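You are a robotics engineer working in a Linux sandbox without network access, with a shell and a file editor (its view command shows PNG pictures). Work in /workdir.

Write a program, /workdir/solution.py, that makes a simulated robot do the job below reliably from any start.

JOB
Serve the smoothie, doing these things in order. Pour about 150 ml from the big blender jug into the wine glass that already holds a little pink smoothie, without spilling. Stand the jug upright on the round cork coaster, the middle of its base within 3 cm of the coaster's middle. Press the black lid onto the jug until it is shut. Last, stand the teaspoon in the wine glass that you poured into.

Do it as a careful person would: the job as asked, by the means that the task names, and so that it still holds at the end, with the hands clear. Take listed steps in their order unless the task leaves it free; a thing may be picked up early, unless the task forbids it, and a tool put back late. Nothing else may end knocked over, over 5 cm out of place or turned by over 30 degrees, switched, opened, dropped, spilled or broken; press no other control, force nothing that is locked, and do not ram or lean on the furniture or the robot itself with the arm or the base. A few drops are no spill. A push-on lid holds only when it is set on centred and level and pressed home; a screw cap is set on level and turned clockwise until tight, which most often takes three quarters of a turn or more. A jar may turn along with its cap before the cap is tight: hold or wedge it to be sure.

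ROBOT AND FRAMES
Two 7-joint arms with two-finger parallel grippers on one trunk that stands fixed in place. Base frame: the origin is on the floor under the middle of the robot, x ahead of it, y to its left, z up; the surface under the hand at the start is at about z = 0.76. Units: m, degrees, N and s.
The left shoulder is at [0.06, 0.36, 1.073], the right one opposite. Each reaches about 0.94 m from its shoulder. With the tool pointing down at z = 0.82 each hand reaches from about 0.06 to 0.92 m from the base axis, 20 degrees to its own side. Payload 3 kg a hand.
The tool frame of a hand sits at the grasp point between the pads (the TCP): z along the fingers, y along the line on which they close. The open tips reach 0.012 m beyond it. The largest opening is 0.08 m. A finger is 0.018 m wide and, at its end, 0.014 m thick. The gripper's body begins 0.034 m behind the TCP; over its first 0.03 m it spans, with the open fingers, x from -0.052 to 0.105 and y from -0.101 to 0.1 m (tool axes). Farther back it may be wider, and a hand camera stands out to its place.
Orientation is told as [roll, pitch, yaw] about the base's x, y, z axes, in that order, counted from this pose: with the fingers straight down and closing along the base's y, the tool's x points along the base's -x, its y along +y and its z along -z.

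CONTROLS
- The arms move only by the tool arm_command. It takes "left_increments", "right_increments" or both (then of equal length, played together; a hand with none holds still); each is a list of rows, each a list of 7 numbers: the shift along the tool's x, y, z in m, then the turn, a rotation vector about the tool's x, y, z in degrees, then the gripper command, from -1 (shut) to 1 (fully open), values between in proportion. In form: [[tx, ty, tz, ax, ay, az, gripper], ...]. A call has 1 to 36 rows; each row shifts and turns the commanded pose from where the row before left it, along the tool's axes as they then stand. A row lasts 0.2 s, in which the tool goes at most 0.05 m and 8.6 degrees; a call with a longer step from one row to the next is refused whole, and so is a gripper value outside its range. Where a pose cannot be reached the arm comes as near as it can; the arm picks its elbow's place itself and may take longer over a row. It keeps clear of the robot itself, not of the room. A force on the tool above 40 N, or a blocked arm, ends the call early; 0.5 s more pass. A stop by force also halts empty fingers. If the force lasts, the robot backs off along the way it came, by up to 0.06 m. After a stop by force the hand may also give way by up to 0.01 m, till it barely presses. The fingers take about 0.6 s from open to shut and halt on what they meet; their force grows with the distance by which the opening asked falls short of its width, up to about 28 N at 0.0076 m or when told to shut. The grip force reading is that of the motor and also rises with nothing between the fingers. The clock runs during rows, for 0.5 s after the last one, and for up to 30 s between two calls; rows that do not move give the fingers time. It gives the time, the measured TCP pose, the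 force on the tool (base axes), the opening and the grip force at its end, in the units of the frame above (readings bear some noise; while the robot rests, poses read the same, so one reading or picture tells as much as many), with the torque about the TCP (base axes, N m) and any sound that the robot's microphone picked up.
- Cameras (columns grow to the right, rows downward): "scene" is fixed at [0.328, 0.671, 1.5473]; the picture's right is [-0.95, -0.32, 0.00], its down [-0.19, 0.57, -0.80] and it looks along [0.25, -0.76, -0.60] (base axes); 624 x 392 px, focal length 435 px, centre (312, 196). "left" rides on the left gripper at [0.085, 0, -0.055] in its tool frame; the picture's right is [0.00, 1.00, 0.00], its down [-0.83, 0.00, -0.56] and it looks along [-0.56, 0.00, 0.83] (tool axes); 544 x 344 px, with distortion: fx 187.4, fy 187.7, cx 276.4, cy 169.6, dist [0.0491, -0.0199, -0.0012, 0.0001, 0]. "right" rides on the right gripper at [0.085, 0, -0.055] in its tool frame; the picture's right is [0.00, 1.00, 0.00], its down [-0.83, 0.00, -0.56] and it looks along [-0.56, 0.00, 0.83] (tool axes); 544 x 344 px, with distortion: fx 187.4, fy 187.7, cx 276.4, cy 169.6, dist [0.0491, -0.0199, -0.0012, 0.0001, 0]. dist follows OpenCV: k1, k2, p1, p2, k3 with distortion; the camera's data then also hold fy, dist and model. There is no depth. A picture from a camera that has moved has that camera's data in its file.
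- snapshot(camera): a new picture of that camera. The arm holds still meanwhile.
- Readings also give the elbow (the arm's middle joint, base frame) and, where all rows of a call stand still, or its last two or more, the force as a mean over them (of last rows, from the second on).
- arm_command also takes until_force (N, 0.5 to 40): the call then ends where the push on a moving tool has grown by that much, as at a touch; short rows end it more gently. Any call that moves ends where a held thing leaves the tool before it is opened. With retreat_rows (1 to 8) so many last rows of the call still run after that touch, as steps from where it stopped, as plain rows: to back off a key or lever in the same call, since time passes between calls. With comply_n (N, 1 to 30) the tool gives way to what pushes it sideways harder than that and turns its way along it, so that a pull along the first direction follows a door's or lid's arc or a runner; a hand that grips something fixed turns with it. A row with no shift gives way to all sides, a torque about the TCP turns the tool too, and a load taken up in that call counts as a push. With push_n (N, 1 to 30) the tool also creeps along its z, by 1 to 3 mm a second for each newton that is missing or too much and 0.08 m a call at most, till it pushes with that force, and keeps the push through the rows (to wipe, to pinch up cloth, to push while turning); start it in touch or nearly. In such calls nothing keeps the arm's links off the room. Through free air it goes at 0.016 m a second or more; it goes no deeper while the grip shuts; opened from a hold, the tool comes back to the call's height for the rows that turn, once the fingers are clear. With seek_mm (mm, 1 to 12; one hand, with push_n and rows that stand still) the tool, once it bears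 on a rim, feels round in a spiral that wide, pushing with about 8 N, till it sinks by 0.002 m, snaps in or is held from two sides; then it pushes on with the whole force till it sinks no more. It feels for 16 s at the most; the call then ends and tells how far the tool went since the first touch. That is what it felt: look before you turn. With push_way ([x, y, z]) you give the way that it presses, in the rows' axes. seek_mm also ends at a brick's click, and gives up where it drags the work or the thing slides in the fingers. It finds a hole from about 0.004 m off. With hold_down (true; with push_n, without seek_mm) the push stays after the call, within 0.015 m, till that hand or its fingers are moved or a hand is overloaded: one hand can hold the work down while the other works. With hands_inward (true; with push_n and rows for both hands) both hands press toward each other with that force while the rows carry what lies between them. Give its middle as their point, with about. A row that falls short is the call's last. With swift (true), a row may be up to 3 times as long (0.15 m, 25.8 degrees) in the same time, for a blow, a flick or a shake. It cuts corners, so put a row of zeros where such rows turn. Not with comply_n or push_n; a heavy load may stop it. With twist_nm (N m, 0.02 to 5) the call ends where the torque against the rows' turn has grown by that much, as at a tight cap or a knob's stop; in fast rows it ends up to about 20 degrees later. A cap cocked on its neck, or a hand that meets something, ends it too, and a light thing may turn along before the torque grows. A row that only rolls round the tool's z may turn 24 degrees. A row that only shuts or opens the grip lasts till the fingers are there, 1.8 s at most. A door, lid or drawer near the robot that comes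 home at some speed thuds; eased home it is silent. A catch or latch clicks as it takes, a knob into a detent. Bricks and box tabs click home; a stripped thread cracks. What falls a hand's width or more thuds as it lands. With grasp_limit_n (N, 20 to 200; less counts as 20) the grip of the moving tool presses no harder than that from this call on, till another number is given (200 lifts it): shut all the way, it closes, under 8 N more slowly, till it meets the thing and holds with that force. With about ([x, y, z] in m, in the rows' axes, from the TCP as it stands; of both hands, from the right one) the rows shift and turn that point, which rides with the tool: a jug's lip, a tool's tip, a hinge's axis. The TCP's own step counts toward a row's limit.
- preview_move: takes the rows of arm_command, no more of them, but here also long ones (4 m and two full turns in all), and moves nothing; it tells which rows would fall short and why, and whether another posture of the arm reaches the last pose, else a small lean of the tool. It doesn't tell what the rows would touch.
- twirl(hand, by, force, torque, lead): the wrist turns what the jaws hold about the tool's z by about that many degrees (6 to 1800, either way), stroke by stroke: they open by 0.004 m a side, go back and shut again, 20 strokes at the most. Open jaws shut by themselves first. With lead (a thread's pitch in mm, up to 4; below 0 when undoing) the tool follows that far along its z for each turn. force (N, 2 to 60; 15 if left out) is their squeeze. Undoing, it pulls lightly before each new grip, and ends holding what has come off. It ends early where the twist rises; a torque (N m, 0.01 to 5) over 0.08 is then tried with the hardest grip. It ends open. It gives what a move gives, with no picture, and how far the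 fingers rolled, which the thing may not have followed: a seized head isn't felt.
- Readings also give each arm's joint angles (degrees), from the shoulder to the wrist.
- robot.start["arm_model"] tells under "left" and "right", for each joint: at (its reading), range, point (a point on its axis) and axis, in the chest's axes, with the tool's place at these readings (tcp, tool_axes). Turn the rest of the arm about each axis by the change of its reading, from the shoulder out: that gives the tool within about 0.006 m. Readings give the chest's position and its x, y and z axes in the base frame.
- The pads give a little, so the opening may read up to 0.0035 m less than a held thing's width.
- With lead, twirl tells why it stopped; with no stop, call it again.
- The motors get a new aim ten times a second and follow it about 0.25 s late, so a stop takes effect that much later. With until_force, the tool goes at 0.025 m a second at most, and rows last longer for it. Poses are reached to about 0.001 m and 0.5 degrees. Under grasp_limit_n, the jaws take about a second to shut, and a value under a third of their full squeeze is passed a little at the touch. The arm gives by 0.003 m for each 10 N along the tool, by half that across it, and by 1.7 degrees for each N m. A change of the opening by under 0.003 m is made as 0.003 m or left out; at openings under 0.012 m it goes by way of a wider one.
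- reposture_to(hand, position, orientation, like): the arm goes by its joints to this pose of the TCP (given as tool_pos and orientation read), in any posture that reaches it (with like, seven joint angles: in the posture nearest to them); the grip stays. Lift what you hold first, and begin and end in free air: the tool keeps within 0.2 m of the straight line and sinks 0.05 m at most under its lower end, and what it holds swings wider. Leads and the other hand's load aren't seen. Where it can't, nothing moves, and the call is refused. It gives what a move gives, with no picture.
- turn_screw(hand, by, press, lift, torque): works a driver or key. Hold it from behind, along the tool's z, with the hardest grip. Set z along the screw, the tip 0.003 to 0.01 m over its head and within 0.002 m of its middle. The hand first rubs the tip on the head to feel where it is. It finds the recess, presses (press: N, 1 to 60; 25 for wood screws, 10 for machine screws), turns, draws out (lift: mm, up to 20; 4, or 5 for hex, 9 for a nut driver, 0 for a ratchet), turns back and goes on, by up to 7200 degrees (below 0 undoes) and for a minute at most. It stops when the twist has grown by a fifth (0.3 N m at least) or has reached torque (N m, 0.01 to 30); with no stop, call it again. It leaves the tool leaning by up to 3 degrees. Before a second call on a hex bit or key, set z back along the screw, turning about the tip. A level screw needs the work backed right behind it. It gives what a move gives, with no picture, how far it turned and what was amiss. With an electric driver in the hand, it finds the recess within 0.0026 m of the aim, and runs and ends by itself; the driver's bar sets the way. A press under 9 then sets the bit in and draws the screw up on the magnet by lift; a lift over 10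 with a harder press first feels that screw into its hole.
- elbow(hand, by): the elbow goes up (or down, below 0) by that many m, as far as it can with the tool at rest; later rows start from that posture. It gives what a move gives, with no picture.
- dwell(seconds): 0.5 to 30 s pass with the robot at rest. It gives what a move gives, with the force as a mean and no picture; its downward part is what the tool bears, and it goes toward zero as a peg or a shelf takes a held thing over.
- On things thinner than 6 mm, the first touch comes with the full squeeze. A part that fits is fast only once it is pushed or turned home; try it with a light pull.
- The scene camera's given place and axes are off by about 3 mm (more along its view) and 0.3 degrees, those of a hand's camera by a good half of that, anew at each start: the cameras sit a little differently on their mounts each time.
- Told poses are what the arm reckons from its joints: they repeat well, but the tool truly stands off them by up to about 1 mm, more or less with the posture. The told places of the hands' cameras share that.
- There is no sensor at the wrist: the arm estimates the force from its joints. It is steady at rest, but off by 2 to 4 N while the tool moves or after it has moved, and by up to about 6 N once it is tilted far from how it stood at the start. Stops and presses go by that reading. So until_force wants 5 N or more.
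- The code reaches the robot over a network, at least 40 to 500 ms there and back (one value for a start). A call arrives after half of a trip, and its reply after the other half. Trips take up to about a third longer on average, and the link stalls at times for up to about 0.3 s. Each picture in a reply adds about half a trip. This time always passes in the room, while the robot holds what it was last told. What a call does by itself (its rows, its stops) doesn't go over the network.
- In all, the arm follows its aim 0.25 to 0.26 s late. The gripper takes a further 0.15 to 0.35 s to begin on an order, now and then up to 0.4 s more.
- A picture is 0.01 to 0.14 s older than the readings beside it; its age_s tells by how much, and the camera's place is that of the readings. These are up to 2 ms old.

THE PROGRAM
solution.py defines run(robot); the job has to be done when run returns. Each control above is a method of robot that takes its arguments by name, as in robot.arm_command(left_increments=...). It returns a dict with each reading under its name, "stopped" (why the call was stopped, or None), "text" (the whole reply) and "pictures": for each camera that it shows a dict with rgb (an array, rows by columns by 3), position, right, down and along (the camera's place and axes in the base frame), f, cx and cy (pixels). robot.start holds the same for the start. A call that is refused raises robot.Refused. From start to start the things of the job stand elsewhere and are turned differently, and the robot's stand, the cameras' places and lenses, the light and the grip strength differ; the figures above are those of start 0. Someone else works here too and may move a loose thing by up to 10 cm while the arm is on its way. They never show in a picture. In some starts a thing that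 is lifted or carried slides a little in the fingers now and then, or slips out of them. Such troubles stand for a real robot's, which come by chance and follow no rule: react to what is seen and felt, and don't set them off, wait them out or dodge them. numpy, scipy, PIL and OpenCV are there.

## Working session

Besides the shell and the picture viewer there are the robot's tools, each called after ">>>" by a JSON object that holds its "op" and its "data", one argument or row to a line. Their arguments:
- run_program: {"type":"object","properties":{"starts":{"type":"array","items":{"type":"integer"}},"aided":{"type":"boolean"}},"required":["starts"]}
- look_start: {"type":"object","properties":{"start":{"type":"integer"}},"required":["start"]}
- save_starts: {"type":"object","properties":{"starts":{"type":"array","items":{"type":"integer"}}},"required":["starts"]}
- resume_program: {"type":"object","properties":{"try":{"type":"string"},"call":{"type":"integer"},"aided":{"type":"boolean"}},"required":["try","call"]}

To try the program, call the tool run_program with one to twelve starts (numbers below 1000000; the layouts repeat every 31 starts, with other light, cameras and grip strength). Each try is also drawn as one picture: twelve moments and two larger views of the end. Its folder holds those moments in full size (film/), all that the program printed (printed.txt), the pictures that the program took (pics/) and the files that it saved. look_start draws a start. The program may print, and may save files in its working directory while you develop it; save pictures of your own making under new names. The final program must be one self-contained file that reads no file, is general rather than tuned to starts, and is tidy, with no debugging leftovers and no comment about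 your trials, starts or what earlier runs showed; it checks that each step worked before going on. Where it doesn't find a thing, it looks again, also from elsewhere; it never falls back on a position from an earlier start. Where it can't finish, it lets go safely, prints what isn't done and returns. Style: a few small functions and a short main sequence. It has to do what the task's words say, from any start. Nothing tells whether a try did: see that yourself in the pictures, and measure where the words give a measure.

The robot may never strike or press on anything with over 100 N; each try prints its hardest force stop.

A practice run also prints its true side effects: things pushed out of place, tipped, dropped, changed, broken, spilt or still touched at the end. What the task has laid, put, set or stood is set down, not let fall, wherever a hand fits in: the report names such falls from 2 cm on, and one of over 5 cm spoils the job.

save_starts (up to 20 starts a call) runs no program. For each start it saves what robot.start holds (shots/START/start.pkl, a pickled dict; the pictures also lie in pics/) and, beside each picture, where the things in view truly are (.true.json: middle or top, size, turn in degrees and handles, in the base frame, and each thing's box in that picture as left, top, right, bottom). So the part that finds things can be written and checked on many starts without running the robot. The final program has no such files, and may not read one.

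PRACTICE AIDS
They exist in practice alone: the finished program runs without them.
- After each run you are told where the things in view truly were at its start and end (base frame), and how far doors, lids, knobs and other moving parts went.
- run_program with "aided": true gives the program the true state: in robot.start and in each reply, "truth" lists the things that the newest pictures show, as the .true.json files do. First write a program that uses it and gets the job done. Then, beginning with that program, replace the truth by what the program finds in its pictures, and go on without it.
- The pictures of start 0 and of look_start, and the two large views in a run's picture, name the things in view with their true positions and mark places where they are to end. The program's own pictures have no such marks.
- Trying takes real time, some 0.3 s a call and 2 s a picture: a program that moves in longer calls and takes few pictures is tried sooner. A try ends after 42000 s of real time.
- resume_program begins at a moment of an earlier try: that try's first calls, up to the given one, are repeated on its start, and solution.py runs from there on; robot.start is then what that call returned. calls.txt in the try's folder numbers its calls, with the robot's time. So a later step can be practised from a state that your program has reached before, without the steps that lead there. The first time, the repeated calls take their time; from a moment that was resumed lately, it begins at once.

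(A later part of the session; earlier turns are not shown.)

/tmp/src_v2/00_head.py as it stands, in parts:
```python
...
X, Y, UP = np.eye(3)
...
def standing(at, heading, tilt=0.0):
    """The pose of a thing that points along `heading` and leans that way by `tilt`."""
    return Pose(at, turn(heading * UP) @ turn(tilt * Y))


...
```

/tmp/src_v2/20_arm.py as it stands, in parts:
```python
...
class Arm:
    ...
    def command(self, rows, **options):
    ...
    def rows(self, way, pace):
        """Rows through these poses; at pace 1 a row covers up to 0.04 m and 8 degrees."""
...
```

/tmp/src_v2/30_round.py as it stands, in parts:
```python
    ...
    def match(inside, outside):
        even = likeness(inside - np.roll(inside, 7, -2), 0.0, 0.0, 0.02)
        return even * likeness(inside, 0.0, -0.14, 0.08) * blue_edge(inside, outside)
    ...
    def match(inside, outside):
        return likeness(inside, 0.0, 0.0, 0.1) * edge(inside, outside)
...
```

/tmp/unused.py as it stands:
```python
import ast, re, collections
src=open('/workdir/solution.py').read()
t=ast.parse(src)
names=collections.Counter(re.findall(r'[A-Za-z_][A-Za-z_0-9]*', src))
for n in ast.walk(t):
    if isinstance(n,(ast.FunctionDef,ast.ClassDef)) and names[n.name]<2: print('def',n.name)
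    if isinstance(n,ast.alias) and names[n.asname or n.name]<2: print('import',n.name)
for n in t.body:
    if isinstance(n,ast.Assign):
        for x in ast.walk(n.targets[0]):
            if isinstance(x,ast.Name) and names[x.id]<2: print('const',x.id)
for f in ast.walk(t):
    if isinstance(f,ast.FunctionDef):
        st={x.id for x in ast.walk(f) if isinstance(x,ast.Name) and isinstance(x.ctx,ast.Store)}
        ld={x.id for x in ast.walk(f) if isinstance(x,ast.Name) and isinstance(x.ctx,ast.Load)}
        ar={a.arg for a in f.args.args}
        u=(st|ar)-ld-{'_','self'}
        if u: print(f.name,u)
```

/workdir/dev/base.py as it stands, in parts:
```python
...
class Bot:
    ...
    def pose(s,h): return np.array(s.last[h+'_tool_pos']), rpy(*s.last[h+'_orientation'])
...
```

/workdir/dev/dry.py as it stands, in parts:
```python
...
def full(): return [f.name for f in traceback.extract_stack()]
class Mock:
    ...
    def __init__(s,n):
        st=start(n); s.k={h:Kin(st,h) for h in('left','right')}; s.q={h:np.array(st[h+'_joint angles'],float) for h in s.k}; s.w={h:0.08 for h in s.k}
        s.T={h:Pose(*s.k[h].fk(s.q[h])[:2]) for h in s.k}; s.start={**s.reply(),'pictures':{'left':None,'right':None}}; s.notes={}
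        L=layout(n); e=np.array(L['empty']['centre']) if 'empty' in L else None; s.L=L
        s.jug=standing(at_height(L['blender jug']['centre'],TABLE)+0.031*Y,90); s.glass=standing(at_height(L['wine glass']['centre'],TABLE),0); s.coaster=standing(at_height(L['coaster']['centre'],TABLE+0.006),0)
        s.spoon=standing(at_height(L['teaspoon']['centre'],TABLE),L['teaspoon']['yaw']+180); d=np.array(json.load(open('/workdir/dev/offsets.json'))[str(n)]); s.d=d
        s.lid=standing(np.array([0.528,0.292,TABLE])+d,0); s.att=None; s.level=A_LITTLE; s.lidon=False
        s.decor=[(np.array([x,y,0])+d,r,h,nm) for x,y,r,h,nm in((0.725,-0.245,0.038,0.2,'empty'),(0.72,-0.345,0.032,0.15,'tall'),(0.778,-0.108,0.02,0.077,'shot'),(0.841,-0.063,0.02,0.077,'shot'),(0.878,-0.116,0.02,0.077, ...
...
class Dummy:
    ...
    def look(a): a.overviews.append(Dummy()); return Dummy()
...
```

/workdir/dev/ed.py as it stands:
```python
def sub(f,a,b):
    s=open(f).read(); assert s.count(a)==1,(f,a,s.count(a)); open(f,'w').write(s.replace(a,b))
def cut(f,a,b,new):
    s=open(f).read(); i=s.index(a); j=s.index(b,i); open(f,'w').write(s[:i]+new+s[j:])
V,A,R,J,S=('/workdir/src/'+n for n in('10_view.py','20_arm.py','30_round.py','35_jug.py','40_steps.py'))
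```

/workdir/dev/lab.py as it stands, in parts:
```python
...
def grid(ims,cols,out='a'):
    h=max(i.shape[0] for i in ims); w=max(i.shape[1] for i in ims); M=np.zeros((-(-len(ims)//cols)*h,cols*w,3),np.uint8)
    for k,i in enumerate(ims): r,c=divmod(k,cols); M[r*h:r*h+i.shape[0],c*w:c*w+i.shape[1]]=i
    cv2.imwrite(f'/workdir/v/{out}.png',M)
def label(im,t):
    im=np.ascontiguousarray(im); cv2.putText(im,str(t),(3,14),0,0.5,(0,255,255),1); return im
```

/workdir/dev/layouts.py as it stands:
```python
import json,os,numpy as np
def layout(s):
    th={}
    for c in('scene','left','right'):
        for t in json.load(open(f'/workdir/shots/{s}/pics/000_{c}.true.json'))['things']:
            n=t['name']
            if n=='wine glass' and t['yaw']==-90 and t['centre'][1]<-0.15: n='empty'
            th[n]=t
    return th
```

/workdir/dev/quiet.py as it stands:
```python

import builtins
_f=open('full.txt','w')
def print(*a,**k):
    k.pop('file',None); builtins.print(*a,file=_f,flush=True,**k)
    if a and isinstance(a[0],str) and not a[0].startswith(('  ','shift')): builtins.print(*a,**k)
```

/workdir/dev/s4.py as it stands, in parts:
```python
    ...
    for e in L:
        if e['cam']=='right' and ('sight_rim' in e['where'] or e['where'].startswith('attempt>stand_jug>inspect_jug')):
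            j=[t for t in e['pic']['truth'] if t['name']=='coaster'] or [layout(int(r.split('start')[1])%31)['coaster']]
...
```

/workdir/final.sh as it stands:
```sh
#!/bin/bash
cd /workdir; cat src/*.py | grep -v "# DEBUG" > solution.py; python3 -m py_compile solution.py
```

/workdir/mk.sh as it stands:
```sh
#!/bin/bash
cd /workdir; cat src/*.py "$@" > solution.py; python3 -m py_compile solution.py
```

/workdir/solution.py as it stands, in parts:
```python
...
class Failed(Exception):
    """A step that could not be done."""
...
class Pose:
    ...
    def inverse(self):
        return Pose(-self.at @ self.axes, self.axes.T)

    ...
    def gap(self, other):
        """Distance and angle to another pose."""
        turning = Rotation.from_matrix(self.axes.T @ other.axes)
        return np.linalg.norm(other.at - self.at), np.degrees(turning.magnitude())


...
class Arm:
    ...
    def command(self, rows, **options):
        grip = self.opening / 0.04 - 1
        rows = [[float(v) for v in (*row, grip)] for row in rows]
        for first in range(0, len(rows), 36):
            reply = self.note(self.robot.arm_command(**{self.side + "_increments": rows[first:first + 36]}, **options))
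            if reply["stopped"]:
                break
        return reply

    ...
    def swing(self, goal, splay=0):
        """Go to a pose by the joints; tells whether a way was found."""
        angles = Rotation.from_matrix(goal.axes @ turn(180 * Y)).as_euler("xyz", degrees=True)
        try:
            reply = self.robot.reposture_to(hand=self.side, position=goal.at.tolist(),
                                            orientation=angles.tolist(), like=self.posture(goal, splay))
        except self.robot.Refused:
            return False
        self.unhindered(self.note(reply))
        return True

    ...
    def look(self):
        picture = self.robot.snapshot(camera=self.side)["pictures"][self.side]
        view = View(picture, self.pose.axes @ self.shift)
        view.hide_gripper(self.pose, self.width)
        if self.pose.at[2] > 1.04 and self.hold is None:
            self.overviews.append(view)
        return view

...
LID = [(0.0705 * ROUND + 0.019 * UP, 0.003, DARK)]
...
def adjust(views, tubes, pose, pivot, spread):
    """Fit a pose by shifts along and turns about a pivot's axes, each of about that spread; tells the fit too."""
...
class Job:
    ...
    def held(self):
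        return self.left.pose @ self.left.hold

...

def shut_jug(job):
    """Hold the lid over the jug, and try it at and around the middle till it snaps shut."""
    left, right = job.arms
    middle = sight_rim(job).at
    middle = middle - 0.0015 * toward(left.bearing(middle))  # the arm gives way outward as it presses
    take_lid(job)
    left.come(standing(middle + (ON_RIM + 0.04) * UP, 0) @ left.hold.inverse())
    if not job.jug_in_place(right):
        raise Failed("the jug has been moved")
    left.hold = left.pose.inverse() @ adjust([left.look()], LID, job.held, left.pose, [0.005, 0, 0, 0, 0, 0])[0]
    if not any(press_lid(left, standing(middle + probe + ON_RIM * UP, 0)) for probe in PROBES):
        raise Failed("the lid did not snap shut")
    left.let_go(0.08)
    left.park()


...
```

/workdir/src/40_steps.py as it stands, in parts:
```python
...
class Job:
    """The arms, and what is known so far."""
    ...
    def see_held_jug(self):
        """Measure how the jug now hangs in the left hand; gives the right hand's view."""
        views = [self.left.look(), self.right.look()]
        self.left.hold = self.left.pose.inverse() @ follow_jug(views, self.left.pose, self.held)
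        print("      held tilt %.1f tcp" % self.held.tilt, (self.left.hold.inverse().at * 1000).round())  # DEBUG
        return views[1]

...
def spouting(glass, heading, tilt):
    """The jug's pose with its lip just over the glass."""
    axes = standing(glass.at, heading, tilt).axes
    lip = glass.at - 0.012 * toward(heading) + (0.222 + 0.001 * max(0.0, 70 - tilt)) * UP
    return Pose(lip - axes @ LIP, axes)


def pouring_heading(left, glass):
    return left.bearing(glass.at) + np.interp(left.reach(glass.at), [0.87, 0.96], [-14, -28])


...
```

```bash
cd /workdir && python3 - <<'EOF'
import sys,re
sys.path.insert(0,'/workdir/dev')
from ed import *
sub(S,'''def shut_jug(job):''','''def sight_lid(job):
    """Measure how the lid sits in the fingers, where it has to hang level."""
    left, views = job.left, [arm.look() for arm in job.arms]
    distance, angle = job.held.gap(adjust(views, LID, job.held, left.pose, [0.005, 0.003, 0.005, 6, 6, 0])[0])
    if distance > 0.012 or angle > 8:
        raise Failed("the lid has slid in the fingers")
    left.hold = left.pose.inverse() @ adjust(views[:1], LID, job.held, left.pose, [0.005, 0, 0, 0, 0, 0])[0]


def shut_jug(job):''')
sub(S,'''    left.hold = left.pose.inverse() @ adjust([left.look()], LID, job.held, left.pose, [0.005, 0, 0, 0, 0, 0])[0]
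''','''    sight_lid(job)
''')
EOF
for r in '[2,5,6]' '[11,17,25]'; do OMP_NUM_THREADS=1 python3 dev/dry.py "$r" > "/tmp/dry_$r.txt" 2>&1 & done; wait; cat "/tmp/dry_[2,5,6].txt" "/tmp/dry_[11,17,25].txt" | cut -c1-170; ./final.sh && python3 /tmp/unused.py; awk 'length>120' solution.py | head; md5sum solution.py; cp solution.py /tmp/final_v3.py; rm -rf /tmp/src_v3; cp -r src /tmp/src_v3
```

```text
== | 2 | SPOON skew 179 right [ 0.498 -0.152  0.76 ] 0.006 | CLEAR [ 0.52 -0.21  0.76] 0.141 0.12 | SPOON skew -1 right [ 0.517 -0.206  0.76 ] 0.006
== | 5 | SPOON skew -179 right [ 0.557 -0.319  0.76 ] 0.006 | CLEAR [ 0.54 -0.32  0.76] 0.144 0.14 | SPOON skew -1 right [ 0.545 -0.322  0.76 ] 0.006
     jug-bulge    0.017 shut_jug>take_lid>ease>feel
     jug-bulge    0.017 shut_jug>take_lid>take>jaws
     jug-bulge    0.026 shut_jug>come>rise
== | 6 | SPOON skew -34 right [ 0.562 -0.4    0.76 ] 0.006
== | 11 | SPOON skew -180 right [ 0.488 -0.084  0.76 ] 0.006 | CLEAR [ 0.51 -0.12  0.76] 0.142 0.11 | SPOON skew 1 right [ 0.506 -0.117  0.76 ] 0.006
== | 17 | SPOON skew -1 right [ 0.545 -0.354  0.76 ] 0.006
== | 25 | SPOON skew 0 right [ 0.515 -0.244  0.76 ] 0.006
     jug-hand     0.002 stand_spoon>feel
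     jug-hand     0.002 stand_spoon>let_go>jaws
     jug-hand     0.010 stand_spoon>let_go
def run
def __matmul__
def __add__
3f6b19b626d490a86e36219f03cc8f36  solution.py
```

>>> {"op": "run_program", "data": {
  "starts": [383,344,346,347,358,366]
}}

```text
start 383: the program ran to its end; ended at 531 s after 253 calls; force stops 0; side effects: none; picture: runs/068_start383/film.png
truly, at the start (base frame, m): blender jug middle [0.636, 0.045, 0.873], turned 90.0 degrees; wine glass middle [0.858, 0.114, 0.86], turned 79.0 degrees; coaster middle [0.456, 0.09, 0.763], turned -115.0 degrees; teaspoon middle [0.488, -0.084, 0.767], turned 111.0 degrees
truly, at the end (base frame, m): blender jug middle [0.433, 0.101, 0.879], turned -21.0 degrees; wine glass middle [0.858, 0.114, 0.86], turned 79.0 degrees; coaster middle [0.457, 0.09, 0.763], turned -115.0 degrees; teaspoon middle [0.843, 0.118, 0.923], turned -17.0 degrees
The smoothie is served.

start 344: the program ran to its end; ended at 609 s after 286 calls; force stops 0; side effects: none; picture: runs/068_start344/film.png
truly, at the start (base frame, m): blender jug middle [0.616, 0.0, 0.873], turned 90.0 degrees; wine glass middle [0.851, 0.148, 0.86], turned 106.0 degrees; coaster middle [0.458, -0.027, 0.763], turned -82.0 degrees; teaspoon middle [0.453, -0.242, 0.767], turned 81.0 degrees; wine glass middle [0.725, -0.245, 0.86], turned -90.0 degrees
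truly, at the end (base frame, m): blender jug middle [0.439, -0.006, 0.879], turned -43.0 degrees; wine glass middle [0.851, 0.148, 0.86], turned 106.0 degrees; coaster middle [0.459, -0.028, 0.763], turned -82.0 degrees; teaspoon middle [0.837, 0.148, 0.922], turned -6.0 degrees
Trouble: the left hand was stopped in row 9 (left hand): the held thing left the tool; the commanded pose is now the measured one.
Trouble: the left hand was stopped in row 10 (left hand): the held thing left the tool; the commanded pose is now the measured one.
The smoothie is served.

start 346: the program ran to its end; ended at 684 s after 295 calls; force stops 1, the hardest at 40 N; side effects: none; picture: runs/068_start346/film.png
truly, at the start (base frame, m): blender jug middle [0.629, 0.09, 0.873], turned 90.0 degrees; wine glass middle [0.81, 0.057, 0.86], turned 76.0 degrees; coaster middle [0.461, 0.139, 0.763], turned -176.0 degrees; teaspoon middle [0.557, -0.319, 0.767], turned 35.0 degrees; wine glass middle [0.725, -0.245, 0.86], turned -90.0 degrees
truly, at the end (base frame, m): blender jug middle [0.434, 0.154, 0.879], turned -12.0 degrees; wine glass middle [0.81, 0.057, 0.86], turned 76.0 degrees; coaster middle [0.462, 0.139, 0.763], turned -175.0 degrees; teaspoon middle [0.795, 0.06, 0.923], turned -24.0 degrees; blender lid middle [0.464, 0.14, 1.0], turned -90.0 degrees
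truly, parts that move: blender speed dial turns from 0 (shut) to 90 (open) degrees: 0 at the start, 0 to 0 on the way, 0 at the end
Trouble: the left hand was stopped in row 1 (left hand): the force on the tool passed its limit at 40 N (the readings are from after the stop); the commanded pose is now the measured one.
The smoothie is served.

start 347: the program ran to its end; ended at 510 s after 232 calls; force stops 0; side effects: none; picture: runs/068_start347/film.png
truly, at the start (base frame, m): blender jug middle [0.553, -0.198, 0.873], turned 90.0 degrees; wine glass middle [0.733, 0.152, 0.86], turned 22.0 degrees; coaster middle [0.429, 0.062, 0.763], turned -70.0 degrees; teaspoon middle [0.562, -0.4, 0.767], turned -107.0 degrees; wine glass middle [0.675, -0.295, 0.86], turned -90.0 degrees; paper straw middle [0.772, 0.336, 0.868], turned -84.0 degrees; paper straw middle [0.785, 0.34, 0.868], turned -50.0 degrees; paper straw middle [0.792, 0.346, 0.868], turned -37.0 degrees; paper straw middle [0.745, 0.385, 0.868], turned 145.0 degrees; paper straw middle [0.797, 0.353, 0.868], turned -26.0 degrees; paper straw middle [0.752, 0.391, 0.868], turned 134.0 degrees; paper straw middle [0.8, 0.362, 0.868], turned -14.0 degrees; paper straw middle [0.798, 0.376, 0.868], turned 15.0 degrees
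truly, at the end (base frame, m): blender jug middle [0.401, 0.078, 0.879], turned -25.0 degrees; wine glass middle [0.733, 0.152, 0.86], turned 22.0 degrees; coaster middle [0.43, 0.062, 0.763], turned -70.0 degrees; teaspoon middle [0.724, 0.16, 0.922], turned -34.0 degrees
truly, parts that move: blender speed dial turns from 0 (shut) to 90 (open) degrees: 0 at the start, 0 to 0 on the way, 0 at the end; blender pulse button slides from 0 (shut) to 3 (open) mm: -0 at the start, -0 to -0 on the way, -0 at the end
The smoothie is served.

start 358: the program ran to its end; ended at 379 s after 170 calls; force stops 0; side effects: wine glass tipped; jug tipped; spilled 352 ml or g; wine glass was pushed out of place; something was spilt; picture: runs/068_start358/film.png
truly, at the start (base frame, m): blender jug middle [0.62, -0.081, 0.873], turned 90.0 degrees; wine glass middle [0.871, 0.179, 0.86], turned -51.0 degrees; coaster middle [0.469, 0.038, 0.763], turned -20.0 degrees; teaspoon middle [0.545, -0.354, 0.767], turned 163.0 degrees
truly, at the end (base frame, m): blender jug middle [0.805, 0.166, 0.816], turned -95.0 degrees; wine glass middle [0.917, 0.303, 0.797], turned -32.0 degrees; coaster middle [0.469, 0.038, 0.763], turned -20.0 degrees; teaspoon middle [0.545, -0.354, 0.767], turned 163.0 degrees
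Trouble: the left hand was stopped in row 12 (left hand): the held thing left the tool; the commanded pose is now the measured one.
Trouble: the jug was not found.
Trouble: the jug was not found.
Trouble: the jug was not found.
Not done: standing the jug on the coaster; pressing the lid on; standing the spoon in the glass.

start 366: the program ran to its end; ended at 531 s after 231 calls; force stops 0; side effects: none; picture: runs/068_start366/film.png
truly, at the start (base frame, m): blender jug middle [0.54, 0.041, 0.873], turned 90.0 degrees; wine glass middle [0.847, 0.157, 0.86], turned 45.0 degrees; coaster middle [0.701, 0.109, 0.763], turned -169.0 degrees; teaspoon middle [0.515, -0.244, 0.767], turned 156.0 degrees; wine glass middle [0.775, -0.245, 0.86], turned -90.0 degrees; paper straw middle [0.845, 0.435, 0.868], turned 145.0 degrees; paper straw middle [0.852, 0.441, 0.868], turned 134.0 degrees; blender lid middle [0.578, 0.292, 0.782], turned -90.0 degrees; paper straw middle [0.873, 0.386, 0.868], turned -84.0 degrees; paper straw middle [0.885, 0.389, 0.868], turned -50.0 degrees
truly, at the end (base frame, m): blender jug middle [0.679, 0.131, 0.879], turned -39.0 degrees; wine glass middle [0.847, 0.157, 0.86], turned 45.0 degrees; coaster middle [0.701, 0.109, 0.763], turned -169.0 degrees; teaspoon middle [0.834, 0.159, 0.922], turned -13.0 degrees
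Trouble: the left hand was stopped in row 7 (left hand): the held thing left the tool; the commanded pose is now the measured one.
The smoothie is served.
```

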